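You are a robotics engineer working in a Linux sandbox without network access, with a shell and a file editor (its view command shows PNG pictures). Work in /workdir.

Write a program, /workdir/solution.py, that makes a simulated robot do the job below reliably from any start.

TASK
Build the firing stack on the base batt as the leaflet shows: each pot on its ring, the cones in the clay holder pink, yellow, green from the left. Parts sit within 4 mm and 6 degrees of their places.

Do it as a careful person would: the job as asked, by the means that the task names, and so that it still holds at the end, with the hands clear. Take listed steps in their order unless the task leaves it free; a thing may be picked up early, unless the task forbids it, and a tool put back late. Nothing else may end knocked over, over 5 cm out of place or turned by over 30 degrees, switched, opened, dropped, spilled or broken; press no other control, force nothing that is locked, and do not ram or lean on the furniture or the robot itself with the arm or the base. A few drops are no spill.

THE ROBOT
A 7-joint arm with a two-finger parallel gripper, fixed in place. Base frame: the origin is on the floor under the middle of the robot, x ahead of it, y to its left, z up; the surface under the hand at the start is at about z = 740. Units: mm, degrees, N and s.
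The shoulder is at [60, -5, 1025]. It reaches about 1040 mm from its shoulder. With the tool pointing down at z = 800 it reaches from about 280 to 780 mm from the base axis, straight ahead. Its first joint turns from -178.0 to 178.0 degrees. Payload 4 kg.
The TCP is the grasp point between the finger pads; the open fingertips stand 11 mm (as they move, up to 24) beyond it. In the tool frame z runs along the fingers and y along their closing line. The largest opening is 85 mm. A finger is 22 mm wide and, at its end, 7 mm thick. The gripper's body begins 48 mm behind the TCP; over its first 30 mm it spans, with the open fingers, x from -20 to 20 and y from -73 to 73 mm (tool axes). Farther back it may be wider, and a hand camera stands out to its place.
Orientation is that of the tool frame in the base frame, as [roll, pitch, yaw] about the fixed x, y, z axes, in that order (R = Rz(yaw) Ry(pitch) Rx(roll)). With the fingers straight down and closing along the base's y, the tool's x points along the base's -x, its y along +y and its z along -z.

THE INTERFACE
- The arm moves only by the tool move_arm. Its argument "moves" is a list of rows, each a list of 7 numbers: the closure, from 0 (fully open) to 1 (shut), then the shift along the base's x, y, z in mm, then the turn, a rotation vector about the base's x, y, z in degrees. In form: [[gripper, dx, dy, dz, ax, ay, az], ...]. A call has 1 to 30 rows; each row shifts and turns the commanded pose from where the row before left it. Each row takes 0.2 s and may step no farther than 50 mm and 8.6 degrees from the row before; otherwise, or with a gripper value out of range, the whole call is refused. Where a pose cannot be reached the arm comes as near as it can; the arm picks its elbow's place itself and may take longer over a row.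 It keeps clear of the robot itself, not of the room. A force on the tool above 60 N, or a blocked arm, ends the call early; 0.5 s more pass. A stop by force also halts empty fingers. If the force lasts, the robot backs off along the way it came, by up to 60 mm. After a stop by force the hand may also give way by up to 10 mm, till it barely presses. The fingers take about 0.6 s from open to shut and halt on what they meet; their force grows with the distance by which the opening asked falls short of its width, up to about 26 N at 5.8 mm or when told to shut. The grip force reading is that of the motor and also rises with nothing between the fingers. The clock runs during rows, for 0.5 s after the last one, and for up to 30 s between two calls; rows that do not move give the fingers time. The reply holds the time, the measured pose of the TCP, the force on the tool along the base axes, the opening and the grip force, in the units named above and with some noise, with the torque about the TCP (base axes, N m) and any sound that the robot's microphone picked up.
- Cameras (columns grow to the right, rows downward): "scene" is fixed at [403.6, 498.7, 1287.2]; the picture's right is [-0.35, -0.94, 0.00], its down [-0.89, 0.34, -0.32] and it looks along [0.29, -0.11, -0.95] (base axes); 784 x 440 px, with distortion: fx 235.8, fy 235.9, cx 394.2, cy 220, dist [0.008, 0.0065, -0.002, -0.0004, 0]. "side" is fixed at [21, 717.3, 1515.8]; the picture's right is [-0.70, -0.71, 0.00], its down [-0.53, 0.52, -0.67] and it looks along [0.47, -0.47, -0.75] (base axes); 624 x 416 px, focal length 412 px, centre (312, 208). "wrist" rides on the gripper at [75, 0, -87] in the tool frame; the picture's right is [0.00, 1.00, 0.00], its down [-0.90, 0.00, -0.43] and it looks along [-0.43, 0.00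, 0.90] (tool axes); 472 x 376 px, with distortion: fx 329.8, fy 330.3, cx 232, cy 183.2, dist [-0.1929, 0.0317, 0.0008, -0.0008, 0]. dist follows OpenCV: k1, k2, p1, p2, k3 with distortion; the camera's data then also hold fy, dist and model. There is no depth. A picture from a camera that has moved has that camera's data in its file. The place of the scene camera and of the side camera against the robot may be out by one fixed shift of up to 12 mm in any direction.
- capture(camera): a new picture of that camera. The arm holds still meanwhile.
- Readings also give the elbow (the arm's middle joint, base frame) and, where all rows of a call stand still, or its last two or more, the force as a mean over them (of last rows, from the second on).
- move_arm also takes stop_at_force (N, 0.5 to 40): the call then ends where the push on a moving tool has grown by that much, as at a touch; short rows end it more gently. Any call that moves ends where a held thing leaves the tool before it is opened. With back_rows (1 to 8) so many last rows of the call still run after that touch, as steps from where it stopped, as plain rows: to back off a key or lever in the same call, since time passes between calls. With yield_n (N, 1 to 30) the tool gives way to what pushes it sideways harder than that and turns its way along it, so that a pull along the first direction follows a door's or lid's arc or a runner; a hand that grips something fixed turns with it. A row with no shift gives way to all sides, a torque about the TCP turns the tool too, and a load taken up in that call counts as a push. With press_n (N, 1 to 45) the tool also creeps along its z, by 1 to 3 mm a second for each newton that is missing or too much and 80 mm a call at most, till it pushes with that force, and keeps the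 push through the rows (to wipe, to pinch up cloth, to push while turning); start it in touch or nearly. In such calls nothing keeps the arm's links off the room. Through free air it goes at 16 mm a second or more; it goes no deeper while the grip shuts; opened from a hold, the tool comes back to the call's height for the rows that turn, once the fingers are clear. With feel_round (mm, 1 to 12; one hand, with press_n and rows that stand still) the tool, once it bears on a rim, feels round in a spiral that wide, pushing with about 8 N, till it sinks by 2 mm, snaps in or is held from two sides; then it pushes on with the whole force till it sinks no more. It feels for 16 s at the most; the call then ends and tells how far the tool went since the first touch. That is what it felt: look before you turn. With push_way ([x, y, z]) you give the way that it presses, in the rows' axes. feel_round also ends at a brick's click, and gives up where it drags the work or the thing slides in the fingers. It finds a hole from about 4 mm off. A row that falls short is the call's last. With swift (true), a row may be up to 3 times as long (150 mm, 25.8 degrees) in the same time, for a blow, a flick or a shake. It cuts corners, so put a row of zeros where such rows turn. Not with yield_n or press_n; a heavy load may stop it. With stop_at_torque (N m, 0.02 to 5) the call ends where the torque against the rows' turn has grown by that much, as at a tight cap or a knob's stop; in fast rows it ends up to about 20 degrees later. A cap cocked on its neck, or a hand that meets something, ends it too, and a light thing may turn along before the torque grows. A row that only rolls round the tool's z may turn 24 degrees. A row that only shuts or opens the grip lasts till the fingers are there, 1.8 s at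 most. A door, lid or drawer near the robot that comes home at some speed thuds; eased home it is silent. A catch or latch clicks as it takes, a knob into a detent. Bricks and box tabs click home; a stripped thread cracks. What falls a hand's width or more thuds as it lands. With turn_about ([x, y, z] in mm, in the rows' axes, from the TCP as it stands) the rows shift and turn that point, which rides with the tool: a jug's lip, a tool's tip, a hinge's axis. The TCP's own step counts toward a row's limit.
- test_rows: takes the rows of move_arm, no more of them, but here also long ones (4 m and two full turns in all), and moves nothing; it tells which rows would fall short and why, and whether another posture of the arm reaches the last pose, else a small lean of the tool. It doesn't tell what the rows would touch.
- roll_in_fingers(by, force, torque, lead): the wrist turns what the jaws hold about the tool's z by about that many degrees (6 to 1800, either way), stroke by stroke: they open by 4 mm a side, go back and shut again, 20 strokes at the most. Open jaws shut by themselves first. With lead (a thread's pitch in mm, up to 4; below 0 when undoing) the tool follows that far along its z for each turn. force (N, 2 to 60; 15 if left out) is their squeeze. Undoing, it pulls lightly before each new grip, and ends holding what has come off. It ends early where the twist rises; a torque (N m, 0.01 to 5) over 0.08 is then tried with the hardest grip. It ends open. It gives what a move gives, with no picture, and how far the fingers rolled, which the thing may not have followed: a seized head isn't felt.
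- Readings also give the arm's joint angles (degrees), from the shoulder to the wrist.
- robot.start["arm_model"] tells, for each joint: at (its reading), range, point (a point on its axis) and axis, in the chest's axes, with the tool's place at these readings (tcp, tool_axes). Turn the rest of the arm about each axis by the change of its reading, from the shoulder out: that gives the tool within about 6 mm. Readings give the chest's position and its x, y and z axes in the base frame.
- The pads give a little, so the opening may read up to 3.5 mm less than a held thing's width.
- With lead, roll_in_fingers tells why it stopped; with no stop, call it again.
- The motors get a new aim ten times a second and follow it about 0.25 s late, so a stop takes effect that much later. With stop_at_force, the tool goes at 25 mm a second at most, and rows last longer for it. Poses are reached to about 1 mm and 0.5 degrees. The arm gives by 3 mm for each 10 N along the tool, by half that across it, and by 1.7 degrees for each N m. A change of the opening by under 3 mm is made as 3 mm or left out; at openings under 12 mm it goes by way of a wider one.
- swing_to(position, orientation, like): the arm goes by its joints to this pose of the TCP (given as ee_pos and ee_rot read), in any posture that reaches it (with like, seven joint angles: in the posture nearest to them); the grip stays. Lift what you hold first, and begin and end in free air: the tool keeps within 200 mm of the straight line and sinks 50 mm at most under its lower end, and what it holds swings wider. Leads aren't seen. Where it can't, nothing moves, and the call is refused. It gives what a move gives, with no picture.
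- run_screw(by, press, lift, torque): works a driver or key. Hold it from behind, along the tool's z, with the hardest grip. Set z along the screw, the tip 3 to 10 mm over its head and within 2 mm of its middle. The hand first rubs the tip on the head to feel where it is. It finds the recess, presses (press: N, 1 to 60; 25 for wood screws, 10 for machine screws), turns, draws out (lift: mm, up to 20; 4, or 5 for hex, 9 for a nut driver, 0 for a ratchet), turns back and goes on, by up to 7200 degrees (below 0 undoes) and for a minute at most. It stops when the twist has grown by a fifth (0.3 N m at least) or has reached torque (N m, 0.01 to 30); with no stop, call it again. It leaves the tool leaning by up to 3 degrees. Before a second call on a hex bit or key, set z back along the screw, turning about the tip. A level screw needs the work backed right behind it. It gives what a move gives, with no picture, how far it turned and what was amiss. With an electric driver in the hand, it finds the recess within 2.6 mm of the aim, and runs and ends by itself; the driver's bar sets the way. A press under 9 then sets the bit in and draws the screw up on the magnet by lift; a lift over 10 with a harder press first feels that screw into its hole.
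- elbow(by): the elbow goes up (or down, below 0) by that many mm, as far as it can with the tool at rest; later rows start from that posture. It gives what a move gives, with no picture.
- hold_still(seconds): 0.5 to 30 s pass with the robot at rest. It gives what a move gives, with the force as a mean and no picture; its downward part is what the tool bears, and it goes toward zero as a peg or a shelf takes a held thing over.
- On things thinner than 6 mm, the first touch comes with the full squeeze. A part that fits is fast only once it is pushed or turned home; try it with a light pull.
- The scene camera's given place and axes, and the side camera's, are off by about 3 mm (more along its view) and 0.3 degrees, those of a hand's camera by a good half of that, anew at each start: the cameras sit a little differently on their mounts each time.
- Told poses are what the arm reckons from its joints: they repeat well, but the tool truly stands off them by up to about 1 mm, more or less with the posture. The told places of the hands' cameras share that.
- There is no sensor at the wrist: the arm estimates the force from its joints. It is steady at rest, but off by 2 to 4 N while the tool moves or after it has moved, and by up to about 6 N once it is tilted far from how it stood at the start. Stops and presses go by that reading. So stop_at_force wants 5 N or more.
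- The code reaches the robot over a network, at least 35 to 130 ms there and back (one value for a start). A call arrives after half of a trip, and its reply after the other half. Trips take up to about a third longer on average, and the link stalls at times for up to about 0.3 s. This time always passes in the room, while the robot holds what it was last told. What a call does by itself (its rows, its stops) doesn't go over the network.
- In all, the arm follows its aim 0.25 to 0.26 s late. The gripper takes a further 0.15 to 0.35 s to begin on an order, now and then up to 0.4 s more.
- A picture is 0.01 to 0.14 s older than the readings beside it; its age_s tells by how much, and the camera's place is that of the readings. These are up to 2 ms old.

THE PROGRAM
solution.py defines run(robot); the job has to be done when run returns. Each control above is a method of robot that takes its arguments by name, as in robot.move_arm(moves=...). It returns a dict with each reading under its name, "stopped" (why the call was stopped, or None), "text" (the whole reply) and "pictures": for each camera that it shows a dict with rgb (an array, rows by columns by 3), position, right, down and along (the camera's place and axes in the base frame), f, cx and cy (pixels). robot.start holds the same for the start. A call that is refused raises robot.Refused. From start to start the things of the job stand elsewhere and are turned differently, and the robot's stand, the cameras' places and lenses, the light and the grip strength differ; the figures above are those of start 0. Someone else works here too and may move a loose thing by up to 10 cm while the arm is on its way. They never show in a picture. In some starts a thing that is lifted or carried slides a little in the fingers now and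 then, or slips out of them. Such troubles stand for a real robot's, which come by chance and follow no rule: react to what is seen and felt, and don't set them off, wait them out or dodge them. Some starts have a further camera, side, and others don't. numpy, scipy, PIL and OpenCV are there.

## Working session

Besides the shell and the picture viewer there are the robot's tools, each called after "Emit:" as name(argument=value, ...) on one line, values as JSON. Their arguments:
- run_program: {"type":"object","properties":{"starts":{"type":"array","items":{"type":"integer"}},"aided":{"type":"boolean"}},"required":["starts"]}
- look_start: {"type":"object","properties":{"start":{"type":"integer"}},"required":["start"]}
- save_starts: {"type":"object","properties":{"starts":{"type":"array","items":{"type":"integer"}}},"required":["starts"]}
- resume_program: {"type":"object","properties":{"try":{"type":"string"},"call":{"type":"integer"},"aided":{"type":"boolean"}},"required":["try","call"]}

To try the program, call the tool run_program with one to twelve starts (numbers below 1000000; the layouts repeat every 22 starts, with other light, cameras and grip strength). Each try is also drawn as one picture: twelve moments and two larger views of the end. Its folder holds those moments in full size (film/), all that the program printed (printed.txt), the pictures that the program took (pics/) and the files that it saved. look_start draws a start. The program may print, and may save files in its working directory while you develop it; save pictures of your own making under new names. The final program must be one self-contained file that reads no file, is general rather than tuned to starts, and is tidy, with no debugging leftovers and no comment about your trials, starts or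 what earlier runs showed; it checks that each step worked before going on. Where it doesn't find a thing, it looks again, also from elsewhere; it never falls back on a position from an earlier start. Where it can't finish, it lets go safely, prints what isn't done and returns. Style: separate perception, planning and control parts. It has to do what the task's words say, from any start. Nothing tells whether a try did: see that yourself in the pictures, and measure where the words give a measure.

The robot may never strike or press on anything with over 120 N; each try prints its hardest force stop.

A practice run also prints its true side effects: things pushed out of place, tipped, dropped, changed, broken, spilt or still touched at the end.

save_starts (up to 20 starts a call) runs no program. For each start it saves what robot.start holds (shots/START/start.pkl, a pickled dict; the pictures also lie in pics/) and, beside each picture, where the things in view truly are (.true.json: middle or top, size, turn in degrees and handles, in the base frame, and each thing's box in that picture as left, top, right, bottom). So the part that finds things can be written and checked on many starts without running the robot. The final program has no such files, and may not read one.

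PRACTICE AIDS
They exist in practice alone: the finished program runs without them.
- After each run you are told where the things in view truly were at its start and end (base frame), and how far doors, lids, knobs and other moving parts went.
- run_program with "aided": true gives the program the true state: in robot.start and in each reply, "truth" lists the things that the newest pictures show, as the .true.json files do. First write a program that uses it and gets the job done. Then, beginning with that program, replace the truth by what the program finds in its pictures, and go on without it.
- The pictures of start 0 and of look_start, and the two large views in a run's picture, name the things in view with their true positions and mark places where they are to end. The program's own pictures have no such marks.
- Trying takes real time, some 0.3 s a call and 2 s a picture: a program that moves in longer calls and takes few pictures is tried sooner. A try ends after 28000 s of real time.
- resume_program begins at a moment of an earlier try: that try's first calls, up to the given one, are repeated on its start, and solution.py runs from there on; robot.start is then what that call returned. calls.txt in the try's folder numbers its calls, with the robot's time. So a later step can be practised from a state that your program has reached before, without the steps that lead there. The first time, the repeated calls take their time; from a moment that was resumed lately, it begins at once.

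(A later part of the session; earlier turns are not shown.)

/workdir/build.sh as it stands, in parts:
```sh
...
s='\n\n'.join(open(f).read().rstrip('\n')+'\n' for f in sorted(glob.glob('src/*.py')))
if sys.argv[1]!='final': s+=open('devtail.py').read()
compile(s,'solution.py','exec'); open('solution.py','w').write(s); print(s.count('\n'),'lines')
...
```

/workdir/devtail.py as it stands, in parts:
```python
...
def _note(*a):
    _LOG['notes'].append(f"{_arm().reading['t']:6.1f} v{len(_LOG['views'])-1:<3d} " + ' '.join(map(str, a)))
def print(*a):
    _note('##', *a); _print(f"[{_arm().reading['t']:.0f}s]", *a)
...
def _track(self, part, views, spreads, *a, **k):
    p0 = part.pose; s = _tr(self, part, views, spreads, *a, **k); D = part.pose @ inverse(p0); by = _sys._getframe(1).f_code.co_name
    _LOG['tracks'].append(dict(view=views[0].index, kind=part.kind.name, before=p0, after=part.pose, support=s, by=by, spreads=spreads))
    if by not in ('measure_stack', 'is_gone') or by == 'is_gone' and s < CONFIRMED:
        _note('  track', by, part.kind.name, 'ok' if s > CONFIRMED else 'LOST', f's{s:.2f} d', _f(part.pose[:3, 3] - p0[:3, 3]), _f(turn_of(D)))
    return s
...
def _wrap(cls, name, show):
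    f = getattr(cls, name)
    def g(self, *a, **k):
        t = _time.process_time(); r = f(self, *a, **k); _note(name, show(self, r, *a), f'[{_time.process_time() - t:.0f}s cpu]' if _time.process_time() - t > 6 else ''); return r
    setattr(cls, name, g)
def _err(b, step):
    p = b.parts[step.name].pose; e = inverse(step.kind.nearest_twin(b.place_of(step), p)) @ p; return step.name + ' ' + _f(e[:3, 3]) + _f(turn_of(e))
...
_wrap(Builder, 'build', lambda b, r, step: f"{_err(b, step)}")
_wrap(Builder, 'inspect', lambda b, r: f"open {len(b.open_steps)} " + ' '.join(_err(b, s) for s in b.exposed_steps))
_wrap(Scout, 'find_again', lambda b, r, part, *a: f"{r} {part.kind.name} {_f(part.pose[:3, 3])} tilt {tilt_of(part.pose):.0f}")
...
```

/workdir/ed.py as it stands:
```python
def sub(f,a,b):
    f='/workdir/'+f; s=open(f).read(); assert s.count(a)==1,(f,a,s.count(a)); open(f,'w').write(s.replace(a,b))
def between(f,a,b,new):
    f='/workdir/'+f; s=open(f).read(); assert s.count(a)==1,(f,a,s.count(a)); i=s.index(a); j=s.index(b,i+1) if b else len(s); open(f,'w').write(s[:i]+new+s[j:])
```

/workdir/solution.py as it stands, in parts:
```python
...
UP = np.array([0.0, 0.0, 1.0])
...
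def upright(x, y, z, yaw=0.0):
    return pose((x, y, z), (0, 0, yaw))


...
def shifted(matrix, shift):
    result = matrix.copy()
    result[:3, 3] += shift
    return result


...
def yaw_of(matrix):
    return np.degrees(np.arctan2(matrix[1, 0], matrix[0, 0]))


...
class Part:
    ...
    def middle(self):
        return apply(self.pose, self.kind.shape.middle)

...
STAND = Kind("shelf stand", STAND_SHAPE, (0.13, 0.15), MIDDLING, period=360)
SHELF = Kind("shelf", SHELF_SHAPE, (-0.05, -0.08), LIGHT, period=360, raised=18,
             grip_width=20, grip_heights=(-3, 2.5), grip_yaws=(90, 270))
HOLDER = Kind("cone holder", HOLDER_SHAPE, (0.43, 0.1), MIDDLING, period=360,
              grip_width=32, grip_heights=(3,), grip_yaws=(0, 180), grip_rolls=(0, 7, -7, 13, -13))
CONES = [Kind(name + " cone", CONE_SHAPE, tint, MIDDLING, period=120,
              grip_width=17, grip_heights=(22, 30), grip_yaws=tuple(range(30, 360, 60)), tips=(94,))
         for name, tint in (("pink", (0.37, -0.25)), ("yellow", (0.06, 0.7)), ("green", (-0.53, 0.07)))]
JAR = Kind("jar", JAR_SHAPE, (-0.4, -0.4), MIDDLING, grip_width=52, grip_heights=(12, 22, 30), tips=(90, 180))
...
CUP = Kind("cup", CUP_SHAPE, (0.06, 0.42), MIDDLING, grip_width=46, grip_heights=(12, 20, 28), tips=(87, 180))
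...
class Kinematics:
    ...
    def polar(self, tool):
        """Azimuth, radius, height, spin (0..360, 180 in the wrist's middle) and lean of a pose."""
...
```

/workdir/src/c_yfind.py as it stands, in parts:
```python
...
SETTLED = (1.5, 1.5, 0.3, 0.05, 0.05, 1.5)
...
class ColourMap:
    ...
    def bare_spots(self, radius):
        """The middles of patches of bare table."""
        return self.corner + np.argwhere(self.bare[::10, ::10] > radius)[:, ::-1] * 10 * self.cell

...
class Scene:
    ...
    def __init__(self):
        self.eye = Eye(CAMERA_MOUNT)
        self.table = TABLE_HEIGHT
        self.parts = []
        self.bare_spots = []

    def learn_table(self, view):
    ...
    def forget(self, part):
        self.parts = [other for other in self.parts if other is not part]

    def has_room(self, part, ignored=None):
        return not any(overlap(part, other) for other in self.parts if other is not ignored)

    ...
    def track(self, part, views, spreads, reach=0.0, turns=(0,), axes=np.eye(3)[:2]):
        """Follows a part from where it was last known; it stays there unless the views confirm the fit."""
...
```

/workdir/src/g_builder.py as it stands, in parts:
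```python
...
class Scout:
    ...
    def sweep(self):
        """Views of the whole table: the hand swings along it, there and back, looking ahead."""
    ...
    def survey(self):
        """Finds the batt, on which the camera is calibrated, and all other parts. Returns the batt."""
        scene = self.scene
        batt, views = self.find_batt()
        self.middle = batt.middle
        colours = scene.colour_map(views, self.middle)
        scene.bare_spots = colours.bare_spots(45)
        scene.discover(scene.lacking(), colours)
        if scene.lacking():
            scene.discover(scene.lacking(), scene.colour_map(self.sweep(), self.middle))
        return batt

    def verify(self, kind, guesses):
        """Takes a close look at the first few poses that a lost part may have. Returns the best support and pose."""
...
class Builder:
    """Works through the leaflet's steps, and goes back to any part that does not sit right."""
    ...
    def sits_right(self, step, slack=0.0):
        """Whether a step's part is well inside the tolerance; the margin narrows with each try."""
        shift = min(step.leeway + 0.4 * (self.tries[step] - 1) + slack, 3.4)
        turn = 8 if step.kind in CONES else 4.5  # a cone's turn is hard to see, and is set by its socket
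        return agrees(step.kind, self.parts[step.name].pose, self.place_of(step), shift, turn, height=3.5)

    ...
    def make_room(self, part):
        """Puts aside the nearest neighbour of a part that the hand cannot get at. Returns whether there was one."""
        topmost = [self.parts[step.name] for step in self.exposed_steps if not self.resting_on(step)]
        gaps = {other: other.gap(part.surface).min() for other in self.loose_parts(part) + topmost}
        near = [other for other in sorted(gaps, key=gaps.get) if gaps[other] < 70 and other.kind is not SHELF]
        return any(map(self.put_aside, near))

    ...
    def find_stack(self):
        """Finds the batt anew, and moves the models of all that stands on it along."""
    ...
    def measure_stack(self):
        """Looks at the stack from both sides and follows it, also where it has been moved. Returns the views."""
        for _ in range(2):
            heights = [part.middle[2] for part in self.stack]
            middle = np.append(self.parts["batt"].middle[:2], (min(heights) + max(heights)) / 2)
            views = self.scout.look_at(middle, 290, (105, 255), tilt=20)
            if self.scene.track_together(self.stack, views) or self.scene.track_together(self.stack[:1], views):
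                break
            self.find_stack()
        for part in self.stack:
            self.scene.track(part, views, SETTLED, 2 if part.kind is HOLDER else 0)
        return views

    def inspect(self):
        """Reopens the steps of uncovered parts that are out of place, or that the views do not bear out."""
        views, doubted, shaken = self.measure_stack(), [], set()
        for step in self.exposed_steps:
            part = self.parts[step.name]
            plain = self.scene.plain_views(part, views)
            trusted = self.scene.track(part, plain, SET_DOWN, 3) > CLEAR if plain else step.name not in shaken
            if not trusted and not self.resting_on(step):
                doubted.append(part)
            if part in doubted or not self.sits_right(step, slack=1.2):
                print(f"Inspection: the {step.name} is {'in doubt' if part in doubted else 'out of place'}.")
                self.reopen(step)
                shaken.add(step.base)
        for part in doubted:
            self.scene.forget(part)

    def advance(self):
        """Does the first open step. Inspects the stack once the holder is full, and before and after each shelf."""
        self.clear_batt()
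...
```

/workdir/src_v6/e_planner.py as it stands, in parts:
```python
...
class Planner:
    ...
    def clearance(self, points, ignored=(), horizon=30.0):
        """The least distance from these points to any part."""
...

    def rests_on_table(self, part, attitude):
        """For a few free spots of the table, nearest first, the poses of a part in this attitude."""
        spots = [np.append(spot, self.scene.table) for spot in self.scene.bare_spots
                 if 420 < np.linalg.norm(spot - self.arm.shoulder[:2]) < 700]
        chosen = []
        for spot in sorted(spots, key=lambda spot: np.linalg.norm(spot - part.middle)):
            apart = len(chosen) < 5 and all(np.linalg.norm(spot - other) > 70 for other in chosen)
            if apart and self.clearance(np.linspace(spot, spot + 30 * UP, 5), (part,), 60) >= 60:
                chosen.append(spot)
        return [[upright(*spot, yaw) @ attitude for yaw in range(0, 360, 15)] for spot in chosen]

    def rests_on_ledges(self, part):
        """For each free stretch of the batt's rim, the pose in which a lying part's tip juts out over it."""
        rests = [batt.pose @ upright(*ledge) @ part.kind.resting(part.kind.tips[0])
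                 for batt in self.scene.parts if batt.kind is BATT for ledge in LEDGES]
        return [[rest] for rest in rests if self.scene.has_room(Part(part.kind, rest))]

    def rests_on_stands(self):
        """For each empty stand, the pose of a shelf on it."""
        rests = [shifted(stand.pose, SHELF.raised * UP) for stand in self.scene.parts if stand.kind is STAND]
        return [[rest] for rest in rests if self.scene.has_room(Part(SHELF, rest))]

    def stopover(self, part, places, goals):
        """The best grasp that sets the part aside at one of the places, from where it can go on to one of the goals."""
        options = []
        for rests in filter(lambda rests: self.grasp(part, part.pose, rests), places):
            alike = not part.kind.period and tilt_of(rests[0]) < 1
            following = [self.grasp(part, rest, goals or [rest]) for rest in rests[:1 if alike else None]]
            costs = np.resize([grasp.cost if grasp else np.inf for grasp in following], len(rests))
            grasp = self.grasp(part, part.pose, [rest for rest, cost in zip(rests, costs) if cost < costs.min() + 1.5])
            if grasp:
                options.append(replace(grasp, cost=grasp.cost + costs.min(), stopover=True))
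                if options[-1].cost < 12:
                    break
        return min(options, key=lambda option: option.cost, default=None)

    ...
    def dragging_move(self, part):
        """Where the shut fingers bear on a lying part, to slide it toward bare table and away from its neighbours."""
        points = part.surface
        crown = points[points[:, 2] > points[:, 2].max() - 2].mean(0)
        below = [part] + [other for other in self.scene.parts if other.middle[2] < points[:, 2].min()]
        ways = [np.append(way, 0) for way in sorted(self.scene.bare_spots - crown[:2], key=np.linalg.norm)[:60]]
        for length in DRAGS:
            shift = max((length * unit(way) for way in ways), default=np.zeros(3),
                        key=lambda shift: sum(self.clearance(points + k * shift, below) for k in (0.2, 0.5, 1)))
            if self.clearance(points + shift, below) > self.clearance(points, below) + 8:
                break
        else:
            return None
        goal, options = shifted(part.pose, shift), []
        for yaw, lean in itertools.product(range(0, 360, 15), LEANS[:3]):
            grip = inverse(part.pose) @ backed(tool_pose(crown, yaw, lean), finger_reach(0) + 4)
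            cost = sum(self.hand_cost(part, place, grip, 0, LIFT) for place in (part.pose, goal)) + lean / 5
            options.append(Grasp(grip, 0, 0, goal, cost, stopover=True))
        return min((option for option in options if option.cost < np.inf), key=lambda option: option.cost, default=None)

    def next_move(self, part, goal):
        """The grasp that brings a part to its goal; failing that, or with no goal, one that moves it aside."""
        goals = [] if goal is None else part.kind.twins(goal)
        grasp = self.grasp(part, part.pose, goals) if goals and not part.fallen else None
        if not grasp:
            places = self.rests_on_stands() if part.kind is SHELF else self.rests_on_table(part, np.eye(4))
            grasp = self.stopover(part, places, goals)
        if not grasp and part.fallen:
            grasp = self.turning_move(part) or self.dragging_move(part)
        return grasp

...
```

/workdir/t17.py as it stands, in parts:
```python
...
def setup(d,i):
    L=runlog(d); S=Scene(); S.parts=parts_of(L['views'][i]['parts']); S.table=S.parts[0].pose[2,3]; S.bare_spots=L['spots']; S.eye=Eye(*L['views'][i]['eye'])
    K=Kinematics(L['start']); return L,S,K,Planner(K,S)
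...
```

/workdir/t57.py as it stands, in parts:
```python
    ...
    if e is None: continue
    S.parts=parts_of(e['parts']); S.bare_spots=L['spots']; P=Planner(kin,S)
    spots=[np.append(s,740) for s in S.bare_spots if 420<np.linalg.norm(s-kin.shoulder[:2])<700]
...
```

View /workdir/v/a.png

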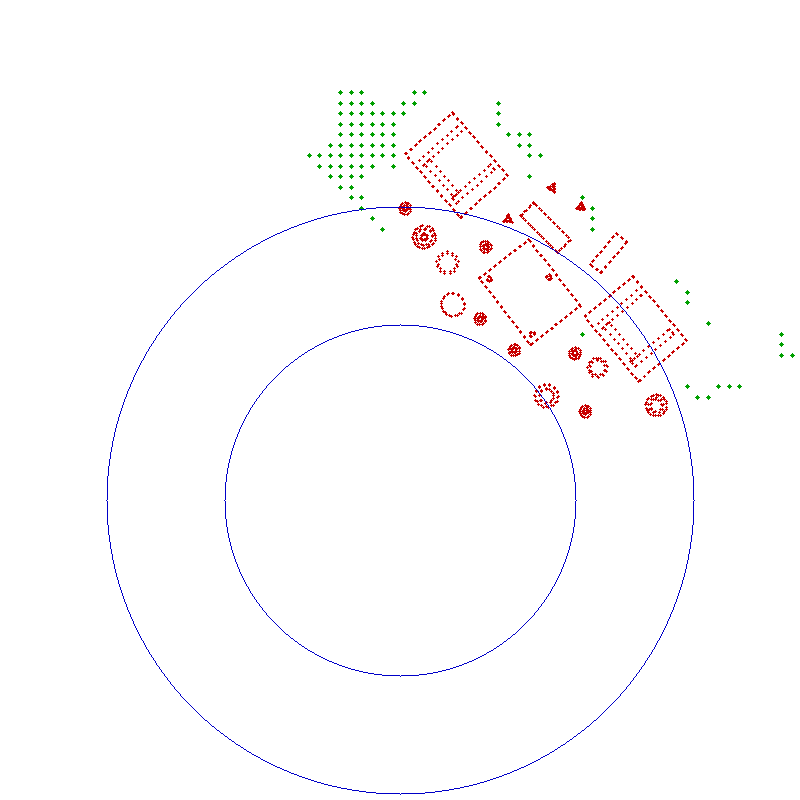

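```bash
cd /workdir && python3 - <<'E'
from ed import *
between('src/e_planner.py','    def rests_on_table(self','    def rests_on_ledges','''    def rests_on_table(self, part, attitude):
        """For a few free spots of the table, roomy and near ones first, the poses of a part in this attitude."""
        ranked, chosen = [], []
        for spot in (np.append(spot, self.scene.table) for spot in self.scene.spots):
            radius = np.linalg.norm((spot - self.arm.shoulder)[:2])
            room = self.clearance(np.linspace(spot, spot + 30 * UP, 5), (part,), 85) if 420 < radius < 780 else 0
            if room > 55:
                ranked.append(((room < 85, np.linalg.norm(spot - part.middle) + 5 * (max(radius, 680) - room)), spot))
        for _, spot in sorted(ranked, key=lambda entry: entry[0]):
            if len(chosen) < 5 and all(np.linalg.norm(spot - other) > 70 for other in chosen):
                chosen.append(spot)
        return [[upright(*spot, yaw) @ attitude for yaw in range(0, 360, 15)] for spot in chosen]

''')
between('src/e_planner.py','    def rests_on_stands(self','    def stopover','''    def rests_on_stands(self, shelf):
        """The shelf's pose on each stand that nothing else lies on."""
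        rests = [shifted(stand.pose, SHELF.raised * UP) for stand in self.scene.parts if stand.kind is STAND]
        return [[rest] for rest in rests if self.scene.has_room(Part(SHELF, rest), shelf)]

''')
sub('src/e_planner.py','self.rests_on_stands() if','self.rests_on_stands(part) if')
sub('src/e_planner.py','sorted(self.scene.bare_spots - crown[:2], key=np.linalg.norm)[:60]]','sorted(self.scene.spots - crown[:2], key=np.linalg.norm)[:60]]')
sub('src/c_yfind.py','        self.bare_spots = []\n','        self.spots = []  # where the table is bare, or will be once the parts are stacked\n')
sub('src/g_builder.py','''        scene.bare_spots = colours.bare_spots(45)
''','')
sub('src/g_builder.py','''self.sweep(), self.middle))
        return batt
''','''self.sweep(), self.middle))
        scene.spots = np.vstack([colours.bare_spots(45)] + [part.middle[:2] for part in scene.parts])
        return batt
''')
sub('src/g_builder.py','gaps[other] < 70 and','gaps[other] < 55 and')
sub('src/g_builder.py','turn = 8 if step.kind in CONES','turn = 12 if step.kind in CONES')
sub('src/g_builder.py','''            self.find_stack()
        for part in self.stack:
            self.scene.track(part, views, SETTLED, 2 if part.kind is HOLDER else 0)
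        return views
''','''            self.find_stack()
        return views
''')
sub('src/g_builder.py','''        views, doubted, shaken = self.measure_stack(), [], set()
''','''        views, doubted, shaken = self.measure_stack(), [], set()
        from_close_by = {part: part.pose for part in self.stack}
        for part in self.stack:
            self.scene.track(part, views, SETTLED, 2 if part.kind is HOLDER else 0)
''')
sub('src/g_builder.py','''        for part in doubted:
            self.scene.forget(part)
''','''        for part in doubted:
            self.scene.forget(part)
        for part in self.stack:
            part.pose = from_close_by[part]
''')
s=open('devtail.py').read().replace('scene.bare_spots','scene.spots').replace("('measure_stack', 'is_gone')","('is_gone',)")
s=s.replace("_wrap(Builder, 'inspect', lambda b, r: f\"open {len(b.open_steps)} \" + ' '.join(_err(b, s) for s in b.exposed_steps))","""_sr = Builder.sits_right
def _sits(self, step, slack=0.0):
    r = _sr(self, step, slack)
    if slack == 1.2: _note('  INSP', r, _err(self, step))
    return r
Builder.sits_right = _sits
_wrap(Builder, 'inspect', lambda b, r: f"open {len(b.open_steps)}")""")
s=s.replace("if by not in ('is_gone',) or","if by not in ('is_gone', 'inspect') or by == 'inspect' and spreads != SETTLED or")
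open('devtail.py','w').write(s)
for f in ('t17.py','t57.py'):
    s=open(f).read().replace('S.bare_spots','S.spots'); open(f,'w').write(s)
E
./build.sh; grep -n "bare_spots" solution.py
cat > t58.py <<'E'
from t17 import *
L,S,K,P=setup('037_start55000',102)
sh=min([p for p in S.parts if p.kind is SHELF],key=lambda p:np.linalg.norm(p.middle[:2]-(562,-40)))
t=time.time(); g=P.next_move(sh,None); print(g and (g.cost,g.goal[:3,3],yaw_of(g.goal)),time.time()-t)
for d in ('037_start55000','036_start1102','036_start77777'):
    L,S,K,P=setup(d,40); S.spots=np.vstack([S.spots]+[p.middle[:2] for p in S.parts])
    for k in (JAR,CUP):
        p=next(p for p in S.parts if p.kind is k); t=time.time(); R=P.rests_on_table(p,np.eye(4)); print(d,k.name,p.middle.round(),[(r[0][:2,3].round(),round(K.polar(r[0])[1])) for r in R],round(time.time()-t,2))
        g=P.next_move(p,None); print('   ',g and (round(g.cost,1),g.goal[:3,3]))
E
OMP_NUM_THREADS=1 python3 t58.py
```

```text
2057 lines
760:    def bare_spots(self, radius):
1547:        scene.spots = np.vstack([colours.bare_spots(45)] + [part.middle[:2] for part in scene.parts])
(np.float64(0.8851274341169282), array([564.87, -56.83, 759.  ]), np.float64(-90.2298443411909)) 0.06467843055725098
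037_start55000 jar [452. 285. 762.] [(array([729., -15.]), 670), (array([679., 360.]), 716), (array([729., -90.]), 675), (array([ 504., -265.]), 517), (array([ 404., -315.]), 467)] 0.03
    (np.float64(0.0), array([729.49, -14.88, 740.49]))
037_start55000 cup [ 602. -208.  759.] [(array([ 604., -290.]), 617), (array([ 529., -265.]), 539), (array([ 554., -340.]), 600), (array([ 629., -365.]), 676), (array([729., -90.]), 675)] 0.03
    (np.float64(0.1), array([ 604.49, -289.88,  740.49]))
036_start1102 jar [ 624. -113.  761.] [(array([755.,  91.]), 701), (array([805., 141.]), 758), (array([ 305., -734.]), 774), (array([ 624., -113.]), 576), (array([705.,  41.]), 646)] 0.01
    (np.float64(0.5), array([754.78,  91.12, 739.1 ]))
036_start1102 cup [ 375. -470.  760.] [(array([ 305., -734.]), 774), (array([755.,  91.]), 701), (array([805., 141.]), 758), (array([705.,  41.]), 646)] 0.01
    (np.float64(1.7), array([ 304.78, -733.88,  739.1 ]))
036_start77777 jar [772. 186. 761.] [(array([772., 186.]), 736), (array([737., 293.]), 738), (array([ 537., -532.]), 715), (array([ 237., -757.]), 777), (array([687., 168.]), 649)] 0.01
    (np.float64(0.5), array([771.86, 186.25, 740.15]))
036_start77777 cup [ 234. -242.  759.] [(array([ 537., -532.]), 715), (array([ 237., -757.]), 777), (array([737., 293.]), 738), (array([637., 168.]), 601)] 0.01
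    (np.float64(1.6), array([ 537.31, -531.97,  740.15]))
```

Emit:
run_program(starts=[55000,4404,4406,55017,66000,770016,4408,4415,66002,55002,66007,55012], aided=true)

```text
start 55000: the program ran to its end; ended at 553 s after 380 calls; force stops 0; side effects: none; picture: runs/038_start55000/film.png
truly, at the start (base frame, mm): base batt middle [454.0, 137.0, 752.0], turned -179.0 degrees; tall kiln prop middle [385.0, 250.0, 787.0], turned 96.0 degrees; tall kiln prop middle [399.0, 419.0, 787.0], turned 133.0 degrees; tall kiln prop middle [331.0, 327.0, 787.0], turned 175.0 degrees; short kiln prop middle [683.0, 128.0, 773.0], turned -43.0 degrees; short kiln prop middle [369.0, -25.0, 773.0], turned -177.0 degrees; short kiln prop middle [297.0, -84.0, 773.0], turned -41.0 degrees; slotted shelf middle [534.0, 516.0, 762.0], turned -86.0 degrees; slotted shelf middle [565.0, -55.0, 762.0], turned -90.0 degrees; cone holder middle [598.0, 121.0, 747.0], turned -87.0 degrees; firing cone middle [654.0, 77.0, 769.0], turned -97.0 degrees; firing cone middle [565.0, 361.0, 769.0], turned -67.0 degrees; firing cone middle [706.0, 244.0, 769.0], turned 117.0 degrees; salt jar middle [451.0, 286.0, 761.0], turned -160.0 degrees; salt jar lid middle [326.0, 456.0, 753.0], turned -148.0 degrees; bud vase middle [406.0, -101.0, 773.0], turned 12.0 degrees
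truly, at the end (base frame, mm): base batt middle [455.0, 137.0, 752.0], turned -179.0 degrees; tall kiln prop middle [455.0, 79.0, 803.0], turned 67.0 degrees; tall kiln prop middle [536.0, 195.0, 803.0], turned 103.0 degrees; tall kiln prop middle [371.0, 192.0, 803.0], turned 161.0 degrees; short kiln prop middle [537.0, 194.0, 875.0], turned -28.0 degrees; short kiln prop middle [372.0, 193.0, 875.0], turned -147.0 degrees; short kiln prop middle [456.0, 78.0, 875.0], turned -41.0 degrees; slotted shelf middle [455.0, 137.0, 896.0], turned -179.0 degrees; slotted shelf middle [455.0, 136.0, 838.0], turned -179.0 degrees; cone holder middle [454.0, 186.0, 763.0], turned -179.0 degrees; firing cone middle [487.0, 191.0, 790.0], turned -59.0 degrees; firing cone middle [457.0, 191.0, 790.0], turned -59.0 degrees; firing cone middle [424.0, 186.0, 790.0], turned -179.0 degrees; salt jar middle [521.0, 114.0, 777.0], turned 170.0 degrees; salt jar lid middle [521.0, 114.0, 804.0], turned 168.0 degrees; bud vase middle [390.0, 112.0, 789.0], turned 42.0 degrees
[76s] Setback: the cone holder has moved.
[553s] The stack is built.

start 4404: the program ran to its end; ended at 528 s after 356 calls; force stops 0; side effects: none; picture: runs/038_start4404/film.png
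truly, at the start (base frame, mm): base batt middle [459.0, 276.0, 752.0], turned -45.0 degrees; tall kiln prop middle [526.0, 109.0, 787.0], turned 139.0 degrees; tall kiln prop middle [121.0, 528.0, 787.0], turned -86.0 degrees; tall kiln prop middle [221.0, 312.0, 787.0], turned -62.0 degrees; short kiln prop middle [576.0, -17.0, 773.0], turned 14.0 degrees; short kiln prop middle [526.0, 40.0, 773.0], turned 96.0 degrees; short kiln prop middle [693.0, -82.0, 773.0], turned 111.0 degrees; slotted shelf middle [350.0, 496.0, 762.0], turned -46.0 degrees; slotted shelf middle [732.0, 148.0, 762.0], turned -46.0 degrees; cone holder middle [656.0, 300.0, 747.0], turned -98.0 degrees; firing cone middle [616.0, 378.0, 769.0], turned -171.0 degrees; firing cone middle [524.0, 504.0, 769.0], turned -70.0 degrees; firing cone middle [524.0, 386.0, 769.0], turned -43.0 degrees; salt jar middle [184.0, 390.0, 761.0], turned -119.0 degrees; salt jar lid middle [100.0, 457.0, 753.0], turned -51.0 degrees; bud vase middle [827.0, -41.0, 773.0], turned -95.0 degrees
truly, at the end (base frame, mm): base batt middle [459.0, 276.0, 752.0], turned -45.0 degrees; tall kiln prop middle [360.0, 294.0, 803.0], turned 169.0 degrees; tall kiln prop middle [477.0, 177.0, 803.0], turned -145.0 degrees; tall kiln prop middle [500.0, 317.0, 803.0], turned -92.0 degrees; short kiln prop middle [361.0, 295.0, 875.0], turned 59.0 degrees; short kiln prop middle [500.0, 317.0, 875.0], turned 127.0 degrees; short kiln prop middle [477.0, 178.0, 875.0], turned 140.0 degrees; slotted shelf middle [460.0, 277.0, 896.0], turned -45.0 degrees; slotted shelf middle [459.0, 277.0, 838.0], turned -45.0 degrees; cone holder middle [425.0, 242.0, 763.0], turned -45.0 degrees; firing cone middle [403.0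, 258.0, 790.0], turned -165.0 degrees; firing cone middle [425.0, 241.0, 790.0], turned -45.0 degrees; firing cone middle [446.0, 220.0, 790.0], turned -46.0 degrees; salt jar middle [429.0, 340.0, 777.0], turned -148.0 degrees; salt jar lid middle [430.0, 341.0, 804.0], turned -96.0 degrees; bud vase middle [522.0, 246.0, 789.0], turned -65.0 degrees
[528s] The stack is built.

start 4406: the program ran to its end; ended at 547 s after 356 calls; force stops 0; side effects: none; picture: runs/038_start4406/film.png
truly, at the start (base frame, mm): base batt middle [520.0, -209.0, 752.0], turned -141.0 degrees; tall kiln prop middle [487.0, -55.0, 787.0], turned 41.0 degrees; tall kiln prop middle [676.0, 35.0, 787.0], turned -109.0 degrees; tall kiln prop middle [681.0, 114.0, 787.0], turned -78.0 degrees; short kiln prop middle [378.0, -178.0, 773.0], turned -180.0 degrees; short kiln prop middle [347.0, -260.0, 773.0], turned 60.0 degrees; short kiln prop middle [207.0, -304.0, 773.0], turned 158.0 degrees; slotted shelf middle [787.0, -72.0, 762.0], turned -148.0 degrees; slotted shelf middle [323.0, -471.0, 762.0], turned -137.0 degrees; cone holder middle [502.0, -414.0, 747.0], turned -131.0 degrees; firing cone middle [585.0, -383.0, 769.0], turned -71.0 degrees; firing cone middle [724.0, -318.0, 769.0], turned 50.0 degrees; firing cone middle [639.0, -400.0, 769.0], turned -170.0 degrees; salt jar middle [616.0, 63.0, 761.0], turned -135.0 degrees; salt jar lid middle [597.0, -53.0, 753.0], turned -135.0 degrees; bud vase middle [397.0, -314.0, 773.0], turned -135.0 degrees
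truly, at the end (base frame, mm): base batt middle [520.0, -209.0, 752.0], turned -141.0 degrees; tall kiln prop middle [555.0, -255.0, 803.0], turned 19.0 degrees; tall kiln prop middle [420.0, -217.0, 803.0], turned -146.0 degrees; tall kiln prop middle [549.0, -114.0, 803.0], turned -100.0 degrees; short kiln prop middle [556.0, -254.0, 875.0], turned -172.0 degrees; short kiln prop middle [420.0, -216.0, 875.0], turned 68.0 degrees; short kiln prop middle [549.0, -114.0, 875.0], turned -148.0 degrees; slotted shelf middle [520.0, -210.0, 896.0], turned -141.0 degrees; slotted shelf middle [521.0, -209.0, 838.0], turned -142.0 degrees; cone holder middle [489.0, -172.0, 763.0], turned -142.0 degrees; firing cone middle [512.0, -148.0, 790.0], turned -21.0 degrees; firing cone middle [485.0, -170.0, 790.0], turned 98.0 degrees; firing cone middle [466.0, -190.0, 790.0], turned -141.0 degrees; salt jar middle [587.0, -187.0, 777.0], turned -156.0 degrees; salt jar lid middle [587.0, -187.0, 804.0], turned -156.0 degrees; bud vase middle [484.0, -270.0, 789.0], turned -126.0 degrees
[546s] The stack is built.

start 55017: the program ran to its end; ended at 545 s after 355 calls; force stops 0; side effects: none; picture: runs/038_start55017/film.png
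truly, at the start (base frame, mm): base batt middle [394.0, 329.0, 752.0], turned -35.0 degrees; tall kiln prop middle [477.0, 540.0, 787.0], turned 174.0 degrees; tall kiln prop middle [265.0, 421.0, 787.0], turned 130.0 degrees; tall kiln prop middle [133.0, 422.0, 787.0], turned 117.0 degrees; short kiln prop middle [525.0, -20.0, 773.0], turned -88.0 degrees; short kiln prop middle [513.0, 499.0, 773.0], turned -165.0 degrees; short kiln prop middle [700.0, -3.0, 773.0], turned -136.0 degrees; slotted shelf middle [324.0, 597.0, 762.0], turned -46.0 degrees; slotted shelf middle [670.0, 185.0, 762.0], turned -62.0 degrees; cone holder middle [598.0, 351.0, 747.0], turned 32.0 degrees; firing cone middle [483.0, 433.0, 769.0], turned -45.0 degrees; firing cone middle [426.0, 490.0, 769.0], turned -45.0 degrees; firing cone middle [455.0, 461.0, 769.0], turned -45.0 degrees; salt jar middle [145.0, 587.0, 761.0], turned 127.0 degrees; salt jar lid middle [280.0, 245.0, 753.0], turned -123.0 degrees; bud vase middle [420.0, 56.0, 773.0], turned -101.0 degrees
truly, at the end (base frame, mm): base batt middle [394.0, 329.0, 752.0], turned -35.0 degrees; tall kiln prop middle [294.0, 330.0, 803.0], turned -175.0 degrees; tall kiln prop middle [428.0, 235.0, 803.0], turned 95.0 degrees; tall kiln prop middle [426.0, 376.0, 803.0], turned 82.0 degrees; short kiln prop middle [293.0, 330.0, 875.0], turned -33.0 degrees; short kiln prop middle [429.0, 235.0, 875.0], turned 175.0 degrees; short kiln prop middle [427.0, 377.0, 875.0], turned -96.0 degrees; slotted shelf middle [394.0, 329.0, 896.0], turned -35.0 degrees; slotted shelf middle [395.0, 330.0, 838.0], turned -35.0 degrees; cone holder middle [367.0, 289.0, 763.0], turned -35.0 degrees; firing cone middle [343.0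, 305.0, 790.0], turned -35.0 degrees; firing cone middle [367.0, 284.0, 790.0], turned -155.0 degrees; firing cone middle [392.0, 272.0, 790.0], turned -36.0 degrees; salt jar middle [353.0, 387.0, 777.0], turned 92.0 degrees; salt jar lid middle [353.0, 387.0, 804.0], turned -113.0 degrees; bud vase middle [461.0, 311.0, 789.0], turned -76.0 degrees
[545s] The stack is built.

start 66000: the program ran to its end; ended at 524 s after 363 calls; force stops 0; side effects: none; picture: runs/038_start66000/film.png
truly, at the start (base frame, mm): base batt middle [454.0, 137.0, 752.0], turned -179.0 degrees; tall kiln prop middle [385.0, 250.0, 787.0], turned 96.0 degrees; tall kiln prop middle [399.0, 419.0, 787.0], turned 133.0 degrees; tall kiln prop middle [331.0, 327.0, 787.0], turned 175.0 degrees; short kiln prop middle [683.0, 128.0, 773.0], turned -43.0 degrees; short kiln prop middle [369.0, -25.0, 773.0], turned -177.0 degrees; short kiln prop middle [297.0, -84.0, 773.0], turned -41.0 degrees; slotted shelf middle [534.0, 516.0, 762.0], turned -86.0 degrees; slotted shelf middle [565.0, -55.0, 762.0], turned -90.0 degrees; cone holder middle [598.0, 121.0, 747.0], turned -87.0 degrees; firing cone middle [654.0, 77.0, 769.0], turned -97.0 degrees; firing cone middle [565.0, 361.0, 769.0], turned -67.0 degrees; firing cone middle [706.0, 244.0, 769.0], turned 117.0 degrees; salt jar middle [451.0, 286.0, 761.0], turned -160.0 degrees; salt jar lid middle [326.0, 456.0, 753.0], turned -148.0 degrees; bud vase middle [406.0, -101.0, 773.0], turned 12.0 degrees
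truly, at the end (base frame, mm): base batt middle [455.0, 137.0, 752.0], turned -179.0 degrees; tall kiln prop middle [371.0, 192.0, 803.0], turned 96.0 degrees; tall kiln prop middle [536.0, 195.0, 803.0], turned 103.0 degrees; tall kiln prop middle [455.0, 79.0, 803.0], turned 131.0 degrees; short kiln prop middle [537.0, 195.0, 875.0], turned -27.0 degrees; short kiln prop middle [372.0, 193.0, 875.0], turned -145.0 degrees; short kiln prop middle [455.0, 79.0, 875.0], turned -40.0 degrees; slotted shelf middle [455.0, 136.0, 896.0], turned -179.0 degrees; slotted shelf middle [455.0, 137.0, 838.0], turned -179.0 degrees; cone holder middle [454.0, 186.0, 763.0], turned -179.0 degrees; firing cone middle [485.0, 192.0, 790.0], turned -59.0 degrees; firing cone middle [457.0, 191.0, 790.0], turned -59.0 degrees; firing cone middle [425.0, 186.0, 790.0], turned -179.0 degrees; salt jar middle [521.0, 114.0, 777.0], turned 170.0 degrees; salt jar lid middle [521.0, 114.0, 804.0], turned 168.0 degrees; bud vase middle [389.0, 112.0, 789.0], turned 43.0 degrees
[524s] The stack is built.

start 770016: the program ran to its end; ended at 580 s after 378 calls; force stops 0; side effects: none; picture: runs/038_start770016/film.png
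truly, at the start (base frame, mm): base batt middle [585.0, -144.0, 752.0], turned -138.0 degrees; tall kiln prop middle [735.0, 88.0, 787.0], turned -57.0 degrees; tall kiln prop middle [518.0, 4.0, 787.0], turned 78.0 degrees; tall kiln prop middle [636.0, 102.0, 787.0], turned 33.0 degrees; short kiln prop middle [208.0, -411.0, 773.0], turned 85.0 degrees; short kiln prop middle [624.0, -294.0, 773.0], turned -62.0 degrees; short kiln prop middle [209.0, -301.0, 773.0], turned 61.0 degrees; slotted shelf middle [840.0, -56.0, 762.0], turned -131.0 degrees; slotted shelf middle [455.0, -395.0, 762.0], turned -141.0 degrees; cone holder middle [601.0, -404.0, 747.0], turned -153.0 degrees; firing cone middle [749.0, -315.0, 769.0], turned 33.0 degrees; firing cone middle [723.0, -345.0, 769.0], turned -132.0 degrees; firing cone middle [688.0, -301.0, 769.0], turned 104.0 degrees; salt jar middle [730.0, 197.0, 761.0], turned -15.0 degrees; salt jar lid middle [903.0, 172.0, 753.0], turned 115.0 degrees; bud vase middle [249.0, -353.0, 773.0], turned 132.0 degrees
truly, at the end (base frame, mm): base batt middle [585.0, -144.0, 752.0], turned -138.0 degrees; tall kiln prop middle [608.0, -45.0, 803.0], turned -74.0 degrees; tall kiln prop middle [623.0, -187.0, 803.0], turned 60.0 degrees; tall kiln prop middle [485.0, -158.0, 803.0], turned 14.0 degrees; short kiln prop middle [608.0, -46.0, 875.0], turned 157.0 degrees; short kiln prop middle [486.0, -158.0, 875.0], turned -49.0 degrees; short kiln prop middle [624.0, -187.0, 875.0], turned 103.0 degrees; slotted shelf middle [586.0, -144.0, 838.0], turned -138.0 degrees; slotted shelf middle [586.0, -144.0, 896.0], turned -137.0 degrees; cone holder middle [552.0, -107.0, 763.0], turned -138.0 degrees; firing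 cone middle [569.0, -85.0, 790.0], turned 102.0 degrees; firing cone middle [551.0, -103.0, 790.0], turned -18.0 degrees; firing cone middle [530.0, -128.0, 790.0], turned -137.0 degrees; salt jar middle [650.0, -117.0, 777.0], turned -47.0 degrees; salt jar lid middle [650.0, -117.0, 804.0], turned 52.0 degrees; bud vase middle [552.0, -206.0, 789.0], turned 153.0 degrees
[580s] The stack is built.

start 4408: the program ran to its end; ended at 565 s after 369 calls; force stops 0; side effects: none; picture: runs/038_start4408/film.png
truly, at the start (base frame, mm): base batt middle [479.0, -242.0, 752.0], turned -138.0 degrees; tall kiln prop middle [814.0, 105.0, 787.0], turned -153.0 degrees; tall kiln prop middle [426.0, -86.0, 787.0], turned -92.0 degrees; tall kiln prop middle [554.0, 14.0, 787.0], turned 51.0 degrees; short kiln prop middle [391.0, -138.0, 773.0], turned 83.0 degrees; short kiln prop middle [368.0, -329.0, 773.0], turned 134.0 degrees; short kiln prop middle [332.0, -190.0, 773.0], turned -47.0 degrees; slotted shelf middle [774.0, -86.0, 762.0], turned -134.0 degrees; slotted shelf middle [413.0, -511.0, 762.0], turned -124.0 degrees; cone holder middle [584.0, -411.0, 747.0], turned 64.0 degrees; firing cone middle [525.0, -357.0, 769.0], turned -26.0 degrees; firing cone middle [715.0, -218.0, 769.0], turned -112.0 degrees; firing cone middle [801.0, -218.0, 769.0], turned -43.0 degrees; salt jar middle [684.0, 66.0, 761.0], turned -174.0 degrees; salt jar lid middle [489.0, -33.0, 753.0], turned 30.0 degrees; bud vase middle [197.0, -430.0, 773.0], turned 84.0 degrees
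truly, at the end (base frame, mm): base batt middle [479.0, -242.0, 752.0], turned -138.0 degrees; tall kiln prop middle [503.0, -145.0, 803.0], turned -171.0 degrees; tall kiln prop middle [517.0, -285.0, 803.0], turned -110.0 degrees; tall kiln prop middle [379.0, -254.0, 803.0], turned 2.0 degrees; short kiln prop middle [380.0, -255.0, 875.0], turned 65.0 degrees; short kiln prop middle [504.0, -144.0, 875.0], turned 146.0 degrees; short kiln prop middle [518.0, -285.0, 875.0], turned -48.0 degrees; slotted shelf middle [479.0, -241.0, 896.0], turned -138.0 degrees; slotted shelf middle [479.0, -242.0, 838.0], turned -138.0 degrees; cone holder middle [447.0, -206.0, 763.0], turned -139.0 degrees; firing cone middle [468.0, -181.0, 790.0], turned -19.0 degrees; firing cone middle [446.0, -206.0, 790.0], turned -139.0 degrees; firing cone middle [424.0, -225.0, 790.0], turned -139.0 degrees; salt jar middle [544.0, -216.0, 777.0], turned 153.0 degrees; salt jar lid middle [544.0, -216.0, 804.0], turned 12.0 degrees; bud vase middle [446.0, -304.0, 789.0], turned 111.0 degrees
[564s] The stack is built.

start 4415: the program ran to its end; ended at 2159 s after 1045 calls; force stops 0; side effects: none; picture: runs/038_start4415/film.png
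truly, at the start (base frame, mm): base batt middle [561.0, -95.0, 752.0], turned -137.0 degrees; tall kiln prop middle [674.0, -252.0, 787.0], turned 72.0 degrees; tall kiln prop middle [426.0, 15.0, 787.0], turned -128.0 degrees; tall kiln prop middle [793.0, 340.0, 787.0], turned -84.0 degrees; short kiln prop middle [359.0, -434.0, 773.0], turned 30.0 degrees; short kiln prop middle [469.0, -12.0, 773.0], turned -125.0 degrees; short kiln prop middle [433.0, -157.0, 773.0], turned -38.0 degrees; slotted shelf middle [801.0, 55.0, 762.0], turned -135.0 degrees; slotted shelf middle [467.0, -332.0, 762.0], turned -135.0 degrees; cone holder middle [601.0, -222.0, 747.0], turned -134.0 degrees; firing cone middle [663.0, -304.0, 769.0], turned -73.0 degrees; firing cone middle [732.0, -186.0, 769.0], turned 12.0 degrees; firing cone middle [813.0, -85.0, 769.0], turned -27.0 degrees; salt jar middle [879.0, 187.0, 761.0], turned 118.0 degrees; salt jar lid middle [708.0, 186.0, 753.0], turned 111.0 degrees; bud vase middle [268.0, -360.0, 773.0], turned -20.0 degrees
truly, at the end (base frame, mm): base batt middle [561.0, -95.0, 752.0], turned -137.0 degrees; tall kiln prop middle [462.0, -110.0, 803.0], turned 84.0 degrees; tall kiln prop middle [601.0, -138.0, 803.0], turned -146.0 degrees; tall kiln prop middle [584.0, 3.0, 803.0], turned -33.0 degrees; short kiln prop middle [585.0, 2.0, 875.0], turned 87.0 degrees; short kiln prop middle [602.0, -138.0, 875.0], turned -156.0 degrees; short kiln prop middle [463.0, -110.0, 875.0], turned -25.0 degrees; slotted shelf middle [564.0, -96.0, 896.0], turned -138.0 degrees; slotted shelf middle [562.0, -96.0, 838.0], turned -137.0 degrees; cone holder middle [527.0, -60.0, 763.0], turned -137.0 degrees; firing cone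 middle [549.0, -35.0, 790.0], turned -18.0 degrees; firing cone middle [523.0, -58.0, 790.0], turned 104.0 degrees; firing cone middle [501.0, -79.0, 790.0], turned 104.0 degrees; salt jar middle [627.0, -68.0, 777.0], turned 39.0 degrees; salt jar lid middle [627.0, -69.0, 804.0], turned 96.0 degrees; bud vase middle [530.0, -158.0, 789.0], turned 23.0 degrees
[354s] Setback: the jar was not found.
[743s] Setback: the lid was not found.
[751s] Setback: no grasp suits the jar.
[885s] Setback: no grasp suits the jar.
[1131s] Setback: the jar slipped out of the fingers.
[1178s] Setback: no grasp suits the jar.
[1754s] Setback: the tall prop slipped out of the fingers.
[2158s] The stack is built.

start 66002: the program ran to its end; ended at 513 s after 356 calls; force stops 0; side effects: none; picture: runs/038_start66002/film.png
truly, at the start (base frame, mm): base batt middle [555.0, -309.0, 752.0], turned -142.0 degrees; tall kiln prop middle [417.0, -272.0, 787.0], turned -147.0 degrees; tall kiln prop middle [662.0, -204.0, 787.0], turned -44.0 degrees; tall kiln prop middle [753.0, -13.0, 787.0], turned 98.0 degrees; short kiln prop middle [410.0, -416.0, 773.0], turned -77.0 degrees; short kiln prop middle [270.0, -442.0, 773.0], turned -31.0 degrees; short kiln prop middle [491.0, -192.0, 773.0], turned -121.0 degrees; slotted shelf middle [856.0, -135.0, 762.0], turned -139.0 degrees; slotted shelf middle [467.0, -561.0, 762.0], turned -140.0 degrees; cone holder middle [647.0, -496.0, 747.0], turned -40.0 degrees; firing cone middle [755.0, -428.0, 769.0], turned 25.0 degrees; firing cone middle [725.0, -260.0, 769.0], turned 147.0 degrees; firing cone middle [803.0, -364.0, 769.0], turned -121.0 degrees; salt jar middle [624.0, -114.0, 761.0], turned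 -132.0 degrees; salt jar lid middle [685.0, -58.0, 753.0], turned 65.0 degrees; bud vase middle [285.0, -610.0, 773.0], turned -134.0 degrees
truly, at the end (base frame, mm): base batt middle [555.0, -309.0, 752.0], turned -142.0 degrees; tall kiln prop middle [591.0, -355.0, 803.0], turned -139.0 degrees; tall kiln prop middle [454.0, -315.0, 803.0], turned -67.0 degrees; tall kiln prop middle [586.0, -213.0, 803.0], turned 75.0 degrees; short kiln prop middle [591.0, -356.0, 875.0], turned -55.0 degrees; short kiln prop middle [455.0, -315.0, 875.0], turned -8.0 degrees; short kiln prop middle [586.0, -213.0, 875.0], turned -118.0 degrees; slotted shelf middle [555.0, -309.0, 896.0], turned -142.0 degrees; slotted shelf middle [555.0, -309.0, 838.0], turned -142.0 degrees; cone holder middle [525.0, -271.0, 763.0], turned -142.0 degrees; firing cone middle [543.0, -250.0, 790.0], turned 98.0 degrees; firing cone middle [524.0, -270.0, 790.0], turned -142.0 degrees; firing cone middle [500.0, -285.0, 790.0], turned -21.0 degrees; salt jar middle [622.0, -288.0, 777.0], turned -154.0 degrees; salt jar lid middle [622.0, -288.0, 804.0], turned 43.0 degrees; bud vase middle [518.0, -369.0, 789.0], turned -93.0 degrees
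[512s] The stack is built.

start 55002: the program ran to its end; ended at 663 s after 447 calls; force stops 0; side effects: none; picture: runs/038_start55002/film.png
truly, at the start (base frame, mm): base batt middle [555.0, -309.0, 752.0], turned -142.0 degrees; tall kiln prop middle [417.0, -272.0, 787.0], turned -147.0 degrees; tall kiln prop middle [662.0, -204.0, 787.0], turned -44.0 degrees; tall kiln prop middle [753.0, -13.0, 787.0], turned 98.0 degrees; short kiln prop middle [410.0, -416.0, 773.0], turned -77.0 degrees; short kiln prop middle [270.0, -442.0, 773.0], turned -31.0 degrees; short kiln prop middle [491.0, -192.0, 773.0], turned -121.0 degrees; slotted shelf middle [856.0, -134.0, 762.0], turned -139.0 degrees; slotted shelf middle [467.0, -561.0, 762.0], turned -140.0 degrees; cone holder middle [647.0, -496.0, 747.0], turned -40.0 degrees; firing cone middle [755.0, -428.0, 769.0], turned 25.0 degrees; firing cone middle [725.0, -259.0, 769.0], turned 147.0 degrees; firing cone middle [803.0, -363.0, 769.0], turned -121.0 degrees; salt jar middle [624.0, -113.0, 761.0], turned -132.0 degrees; salt jar lid middle [685.0, -58.0, 753.0], turned 65.0 degrees; bud vase middle [285.0, -610.0, 773.0], turned -134.0 degrees
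truly, at the end (base frame, mm): base batt middle [555.0, -309.0, 752.0], turned -142.0 degrees; tall kiln prop middle [591.0, -354.0, 803.0], turned -139.0 degrees; tall kiln prop middle [455.0, -315.0, 803.0], turned -68.0 degrees; tall kiln prop middle [586.0, -213.0, 803.0], turned 76.0 degrees; short kiln prop middle [592.0, -355.0, 875.0], turned -55.0 degrees; short kiln prop middle [586.0, -213.0, 875.0], turned 7.0 degrees; short kiln prop middle [455.0, -315.0, 875.0], turned -143.0 degrees; slotted shelf middle [557.0, -310.0, 896.0], turned -142.0 degrees; slotted shelf middle [556.0, -309.0, 838.0], turned -142.0 degrees; cone holder middle [525.0, -269.0, 763.0], turned -142.0 degrees; firing cone middle [545.0, -249.0, 790.0], turned 98.0 degrees; firing cone middle [526.0, -269.0, 790.0], turned -141.0 degrees; firing cone middle [502.0, -283.0, 790.0], turned -22.0 degrees; salt jar middle [622.0, -287.0, 777.0], turned -154.0 degrees; salt jar lid middle [621.0, -287.0, 804.0], turned 43.0 degrees; bud vase middle [518.0, -368.0, 789.0], turned -96.0 degrees
[131s] Setback: the pink cone does not go home.
[207s] Setback: the pink cone does not sit right.
[225s] Setback: the pink cone has moved.
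[662s] The stack is built.

start 66007: the program ran to its end; ended at 522 s after 358 calls; force stops 0; side effects: none; picture: runs/038_start66007/film.png
truly, at the start (base frame, mm): base batt middle [487.0, -182.0, 752.0], turned -131.0 degrees; tall kiln prop middle [599.0, -65.0, 787.0], turned 49.0 degrees; tall kiln prop middle [509.0, 88.0, 787.0], turned -119.0 degrees; tall kiln prop middle [650.0, 242.0, 787.0], turned 37.0 degrees; short kiln prop middle [319.0, -241.0, 773.0], turned 23.0 degrees; short kiln prop middle [86.0, -387.0, 773.0], turned 11.0 degrees; short kiln prop middle [209.0, -304.0, 773.0], turned 15.0 degrees; slotted shelf middle [798.0, -26.0, 762.0], turned -122.0 degrees; slotted shelf middle [396.0, -435.0, 762.0], turned -143.0 degrees; cone holder middle [545.0, -348.0, 747.0], turned 149.0 degrees; firing cone middle [639.0, -212.0, 769.0], turned -140.0 degrees; firing cone middle [608.0, -306.0, 769.0], turned 156.0 degrees; firing cone middle [689.0, -276.0, 769.0], turned -77.0 degrees; salt jar middle [771.0, 186.0, 761.0], turned -127.0 degrees; salt jar lid middle [697.0, 77.0, 753.0], turned 127.0 degrees; bud vase middle [265.0, -369.0, 773.0], turned -107.0 degrees
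truly, at the end (base frame, mm): base batt middle [487.0, -182.0, 752.0], turned -131.0 degrees; tall kiln prop middle [391.0, -207.0, 803.0], turned 23.0 degrees; tall kiln prop middle [531.0, -220.0, 803.0], turned -161.0 degrees; tall kiln prop middle [499.0, -82.0, 803.0], turned 10.0 degrees; short kiln prop middle [532.0, -220.0, 875.0], turned 41.0 degrees; short kiln prop middle [500.0, -83.0, 875.0], turned 89.0 degrees; short kiln prop middle [391.0, -208.0, 875.0], turned 49.0 degrees; slotted shelf middle [489.0, -183.0, 896.0], turned -131.0 degrees; slotted shelf middle [488.0, -182.0, 838.0], turned -131.0 degrees; cone holder middle [451.0, -150.0, 763.0], turned -131.0 degrees; firing cone middle [470.0, -127.0, 790.0], turned -131.0 degrees; firing cone middle [446.0, -149.0, 790.0], turned 109.0 degrees; firing cone middle [430.0, -166.0, 790.0], turned -11.0 degrees; salt jar middle [549.0, -148.0, 777.0], turned -153.0 degrees; salt jar lid middle [549.0, -149.0, 804.0], turned 101.0 degrees; bud vase middle [462.0, -247.0, 789.0], turned -74.0 degrees
[522s] The stack is built.

start 55012: the program ran to its end; ended at 567 s after 361 calls; force stops 0; side effects: none; picture: runs/038_start55012/film.png
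truly, at the start (base frame, mm): base batt middle [469.0, 84.0, 752.0], turned -98.0 degrees; tall kiln prop middle [705.0, 103.0, 787.0], turned -2.0 degrees; tall kiln prop middle [383.0, 430.0, 787.0], turned -17.0 degrees; tall kiln prop middle [333.0, 434.0, 787.0], turned -30.0 degrees; short kiln prop middle [436.0, -283.0, 773.0], turned 86.0 degrees; short kiln prop middle [402.0, -60.0, 773.0], turned 26.0 degrees; short kiln prop middle [377.0, -287.0, 773.0], turned -30.0 degrees; slotted shelf middle [590.0, 359.0, 762.0], turned -87.0 degrees; slotted shelf middle [611.0, -188.0, 762.0], turned -96.0 degrees; cone holder middle [652.0, 30.0, 747.0], turned 162.0 degrees; firing cone middle [649.0, 142.0, 769.0], turned 95.0 degrees; firing cone middle [711.0, 193.0, 769.0], turned 99.0 degrees; firing cone middle [725.0, 145.0, 769.0], turned 8.0 degrees; salt jar middle [453.0, 297.0, 761.0], turned 74.0 degrees; salt jar lid middle [336.0, 137.0, 753.0], turned 1.0 degrees; bud vase middle [313.0, -297.0, 773.0], turned 170.0 degrees
truly, at the end (base frame, mm): base batt middle [469.0, 84.0, 752.0], turned -98.0 degrees; tall kiln prop middle [526.0, 76.0, 803.0], turned 4.0 degrees; tall kiln prop middle [425.0, 174.0, 803.0], turned -40.0 degrees; tall kiln prop middle [401.0, 10.0, 803.0], turned -98.0 degrees; short kiln prop middle [425.0, 175.0, 875.0], turned 152.0 degrees; short kiln prop middle [526.0, 76.0, 875.0], turned 48.0 degrees; short kiln prop middle [401.0, 11.0, 875.0], turned 7.0 degrees; slotted shelf middle [470.0, 85.0, 896.0], turned -98.0 degrees; slotted shelf middle [469.0, 85.0, 838.0], turned -98.0 degrees; cone holder middle [421.0, 91.0, 763.0], turned -98.0 degrees; firing cone middle [420.0, 120.0, 790.0], turned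 142.0 degrees; firing cone middle [416.0, 89.0, 790.0], turned 143.0 degrees; firing cone middle [416.0, 61.0, 790.0], turned -98.0 degrees; salt jar middle [502.0, 146.0, 777.0], turned 50.0 degrees; salt jar lid middle [501.0, 146.0, 804.0], turned -6.0 degrees; bud vase middle [483.0, 16.0, 789.0], turned -137.0 degrees
[567s] The stack is built.
```

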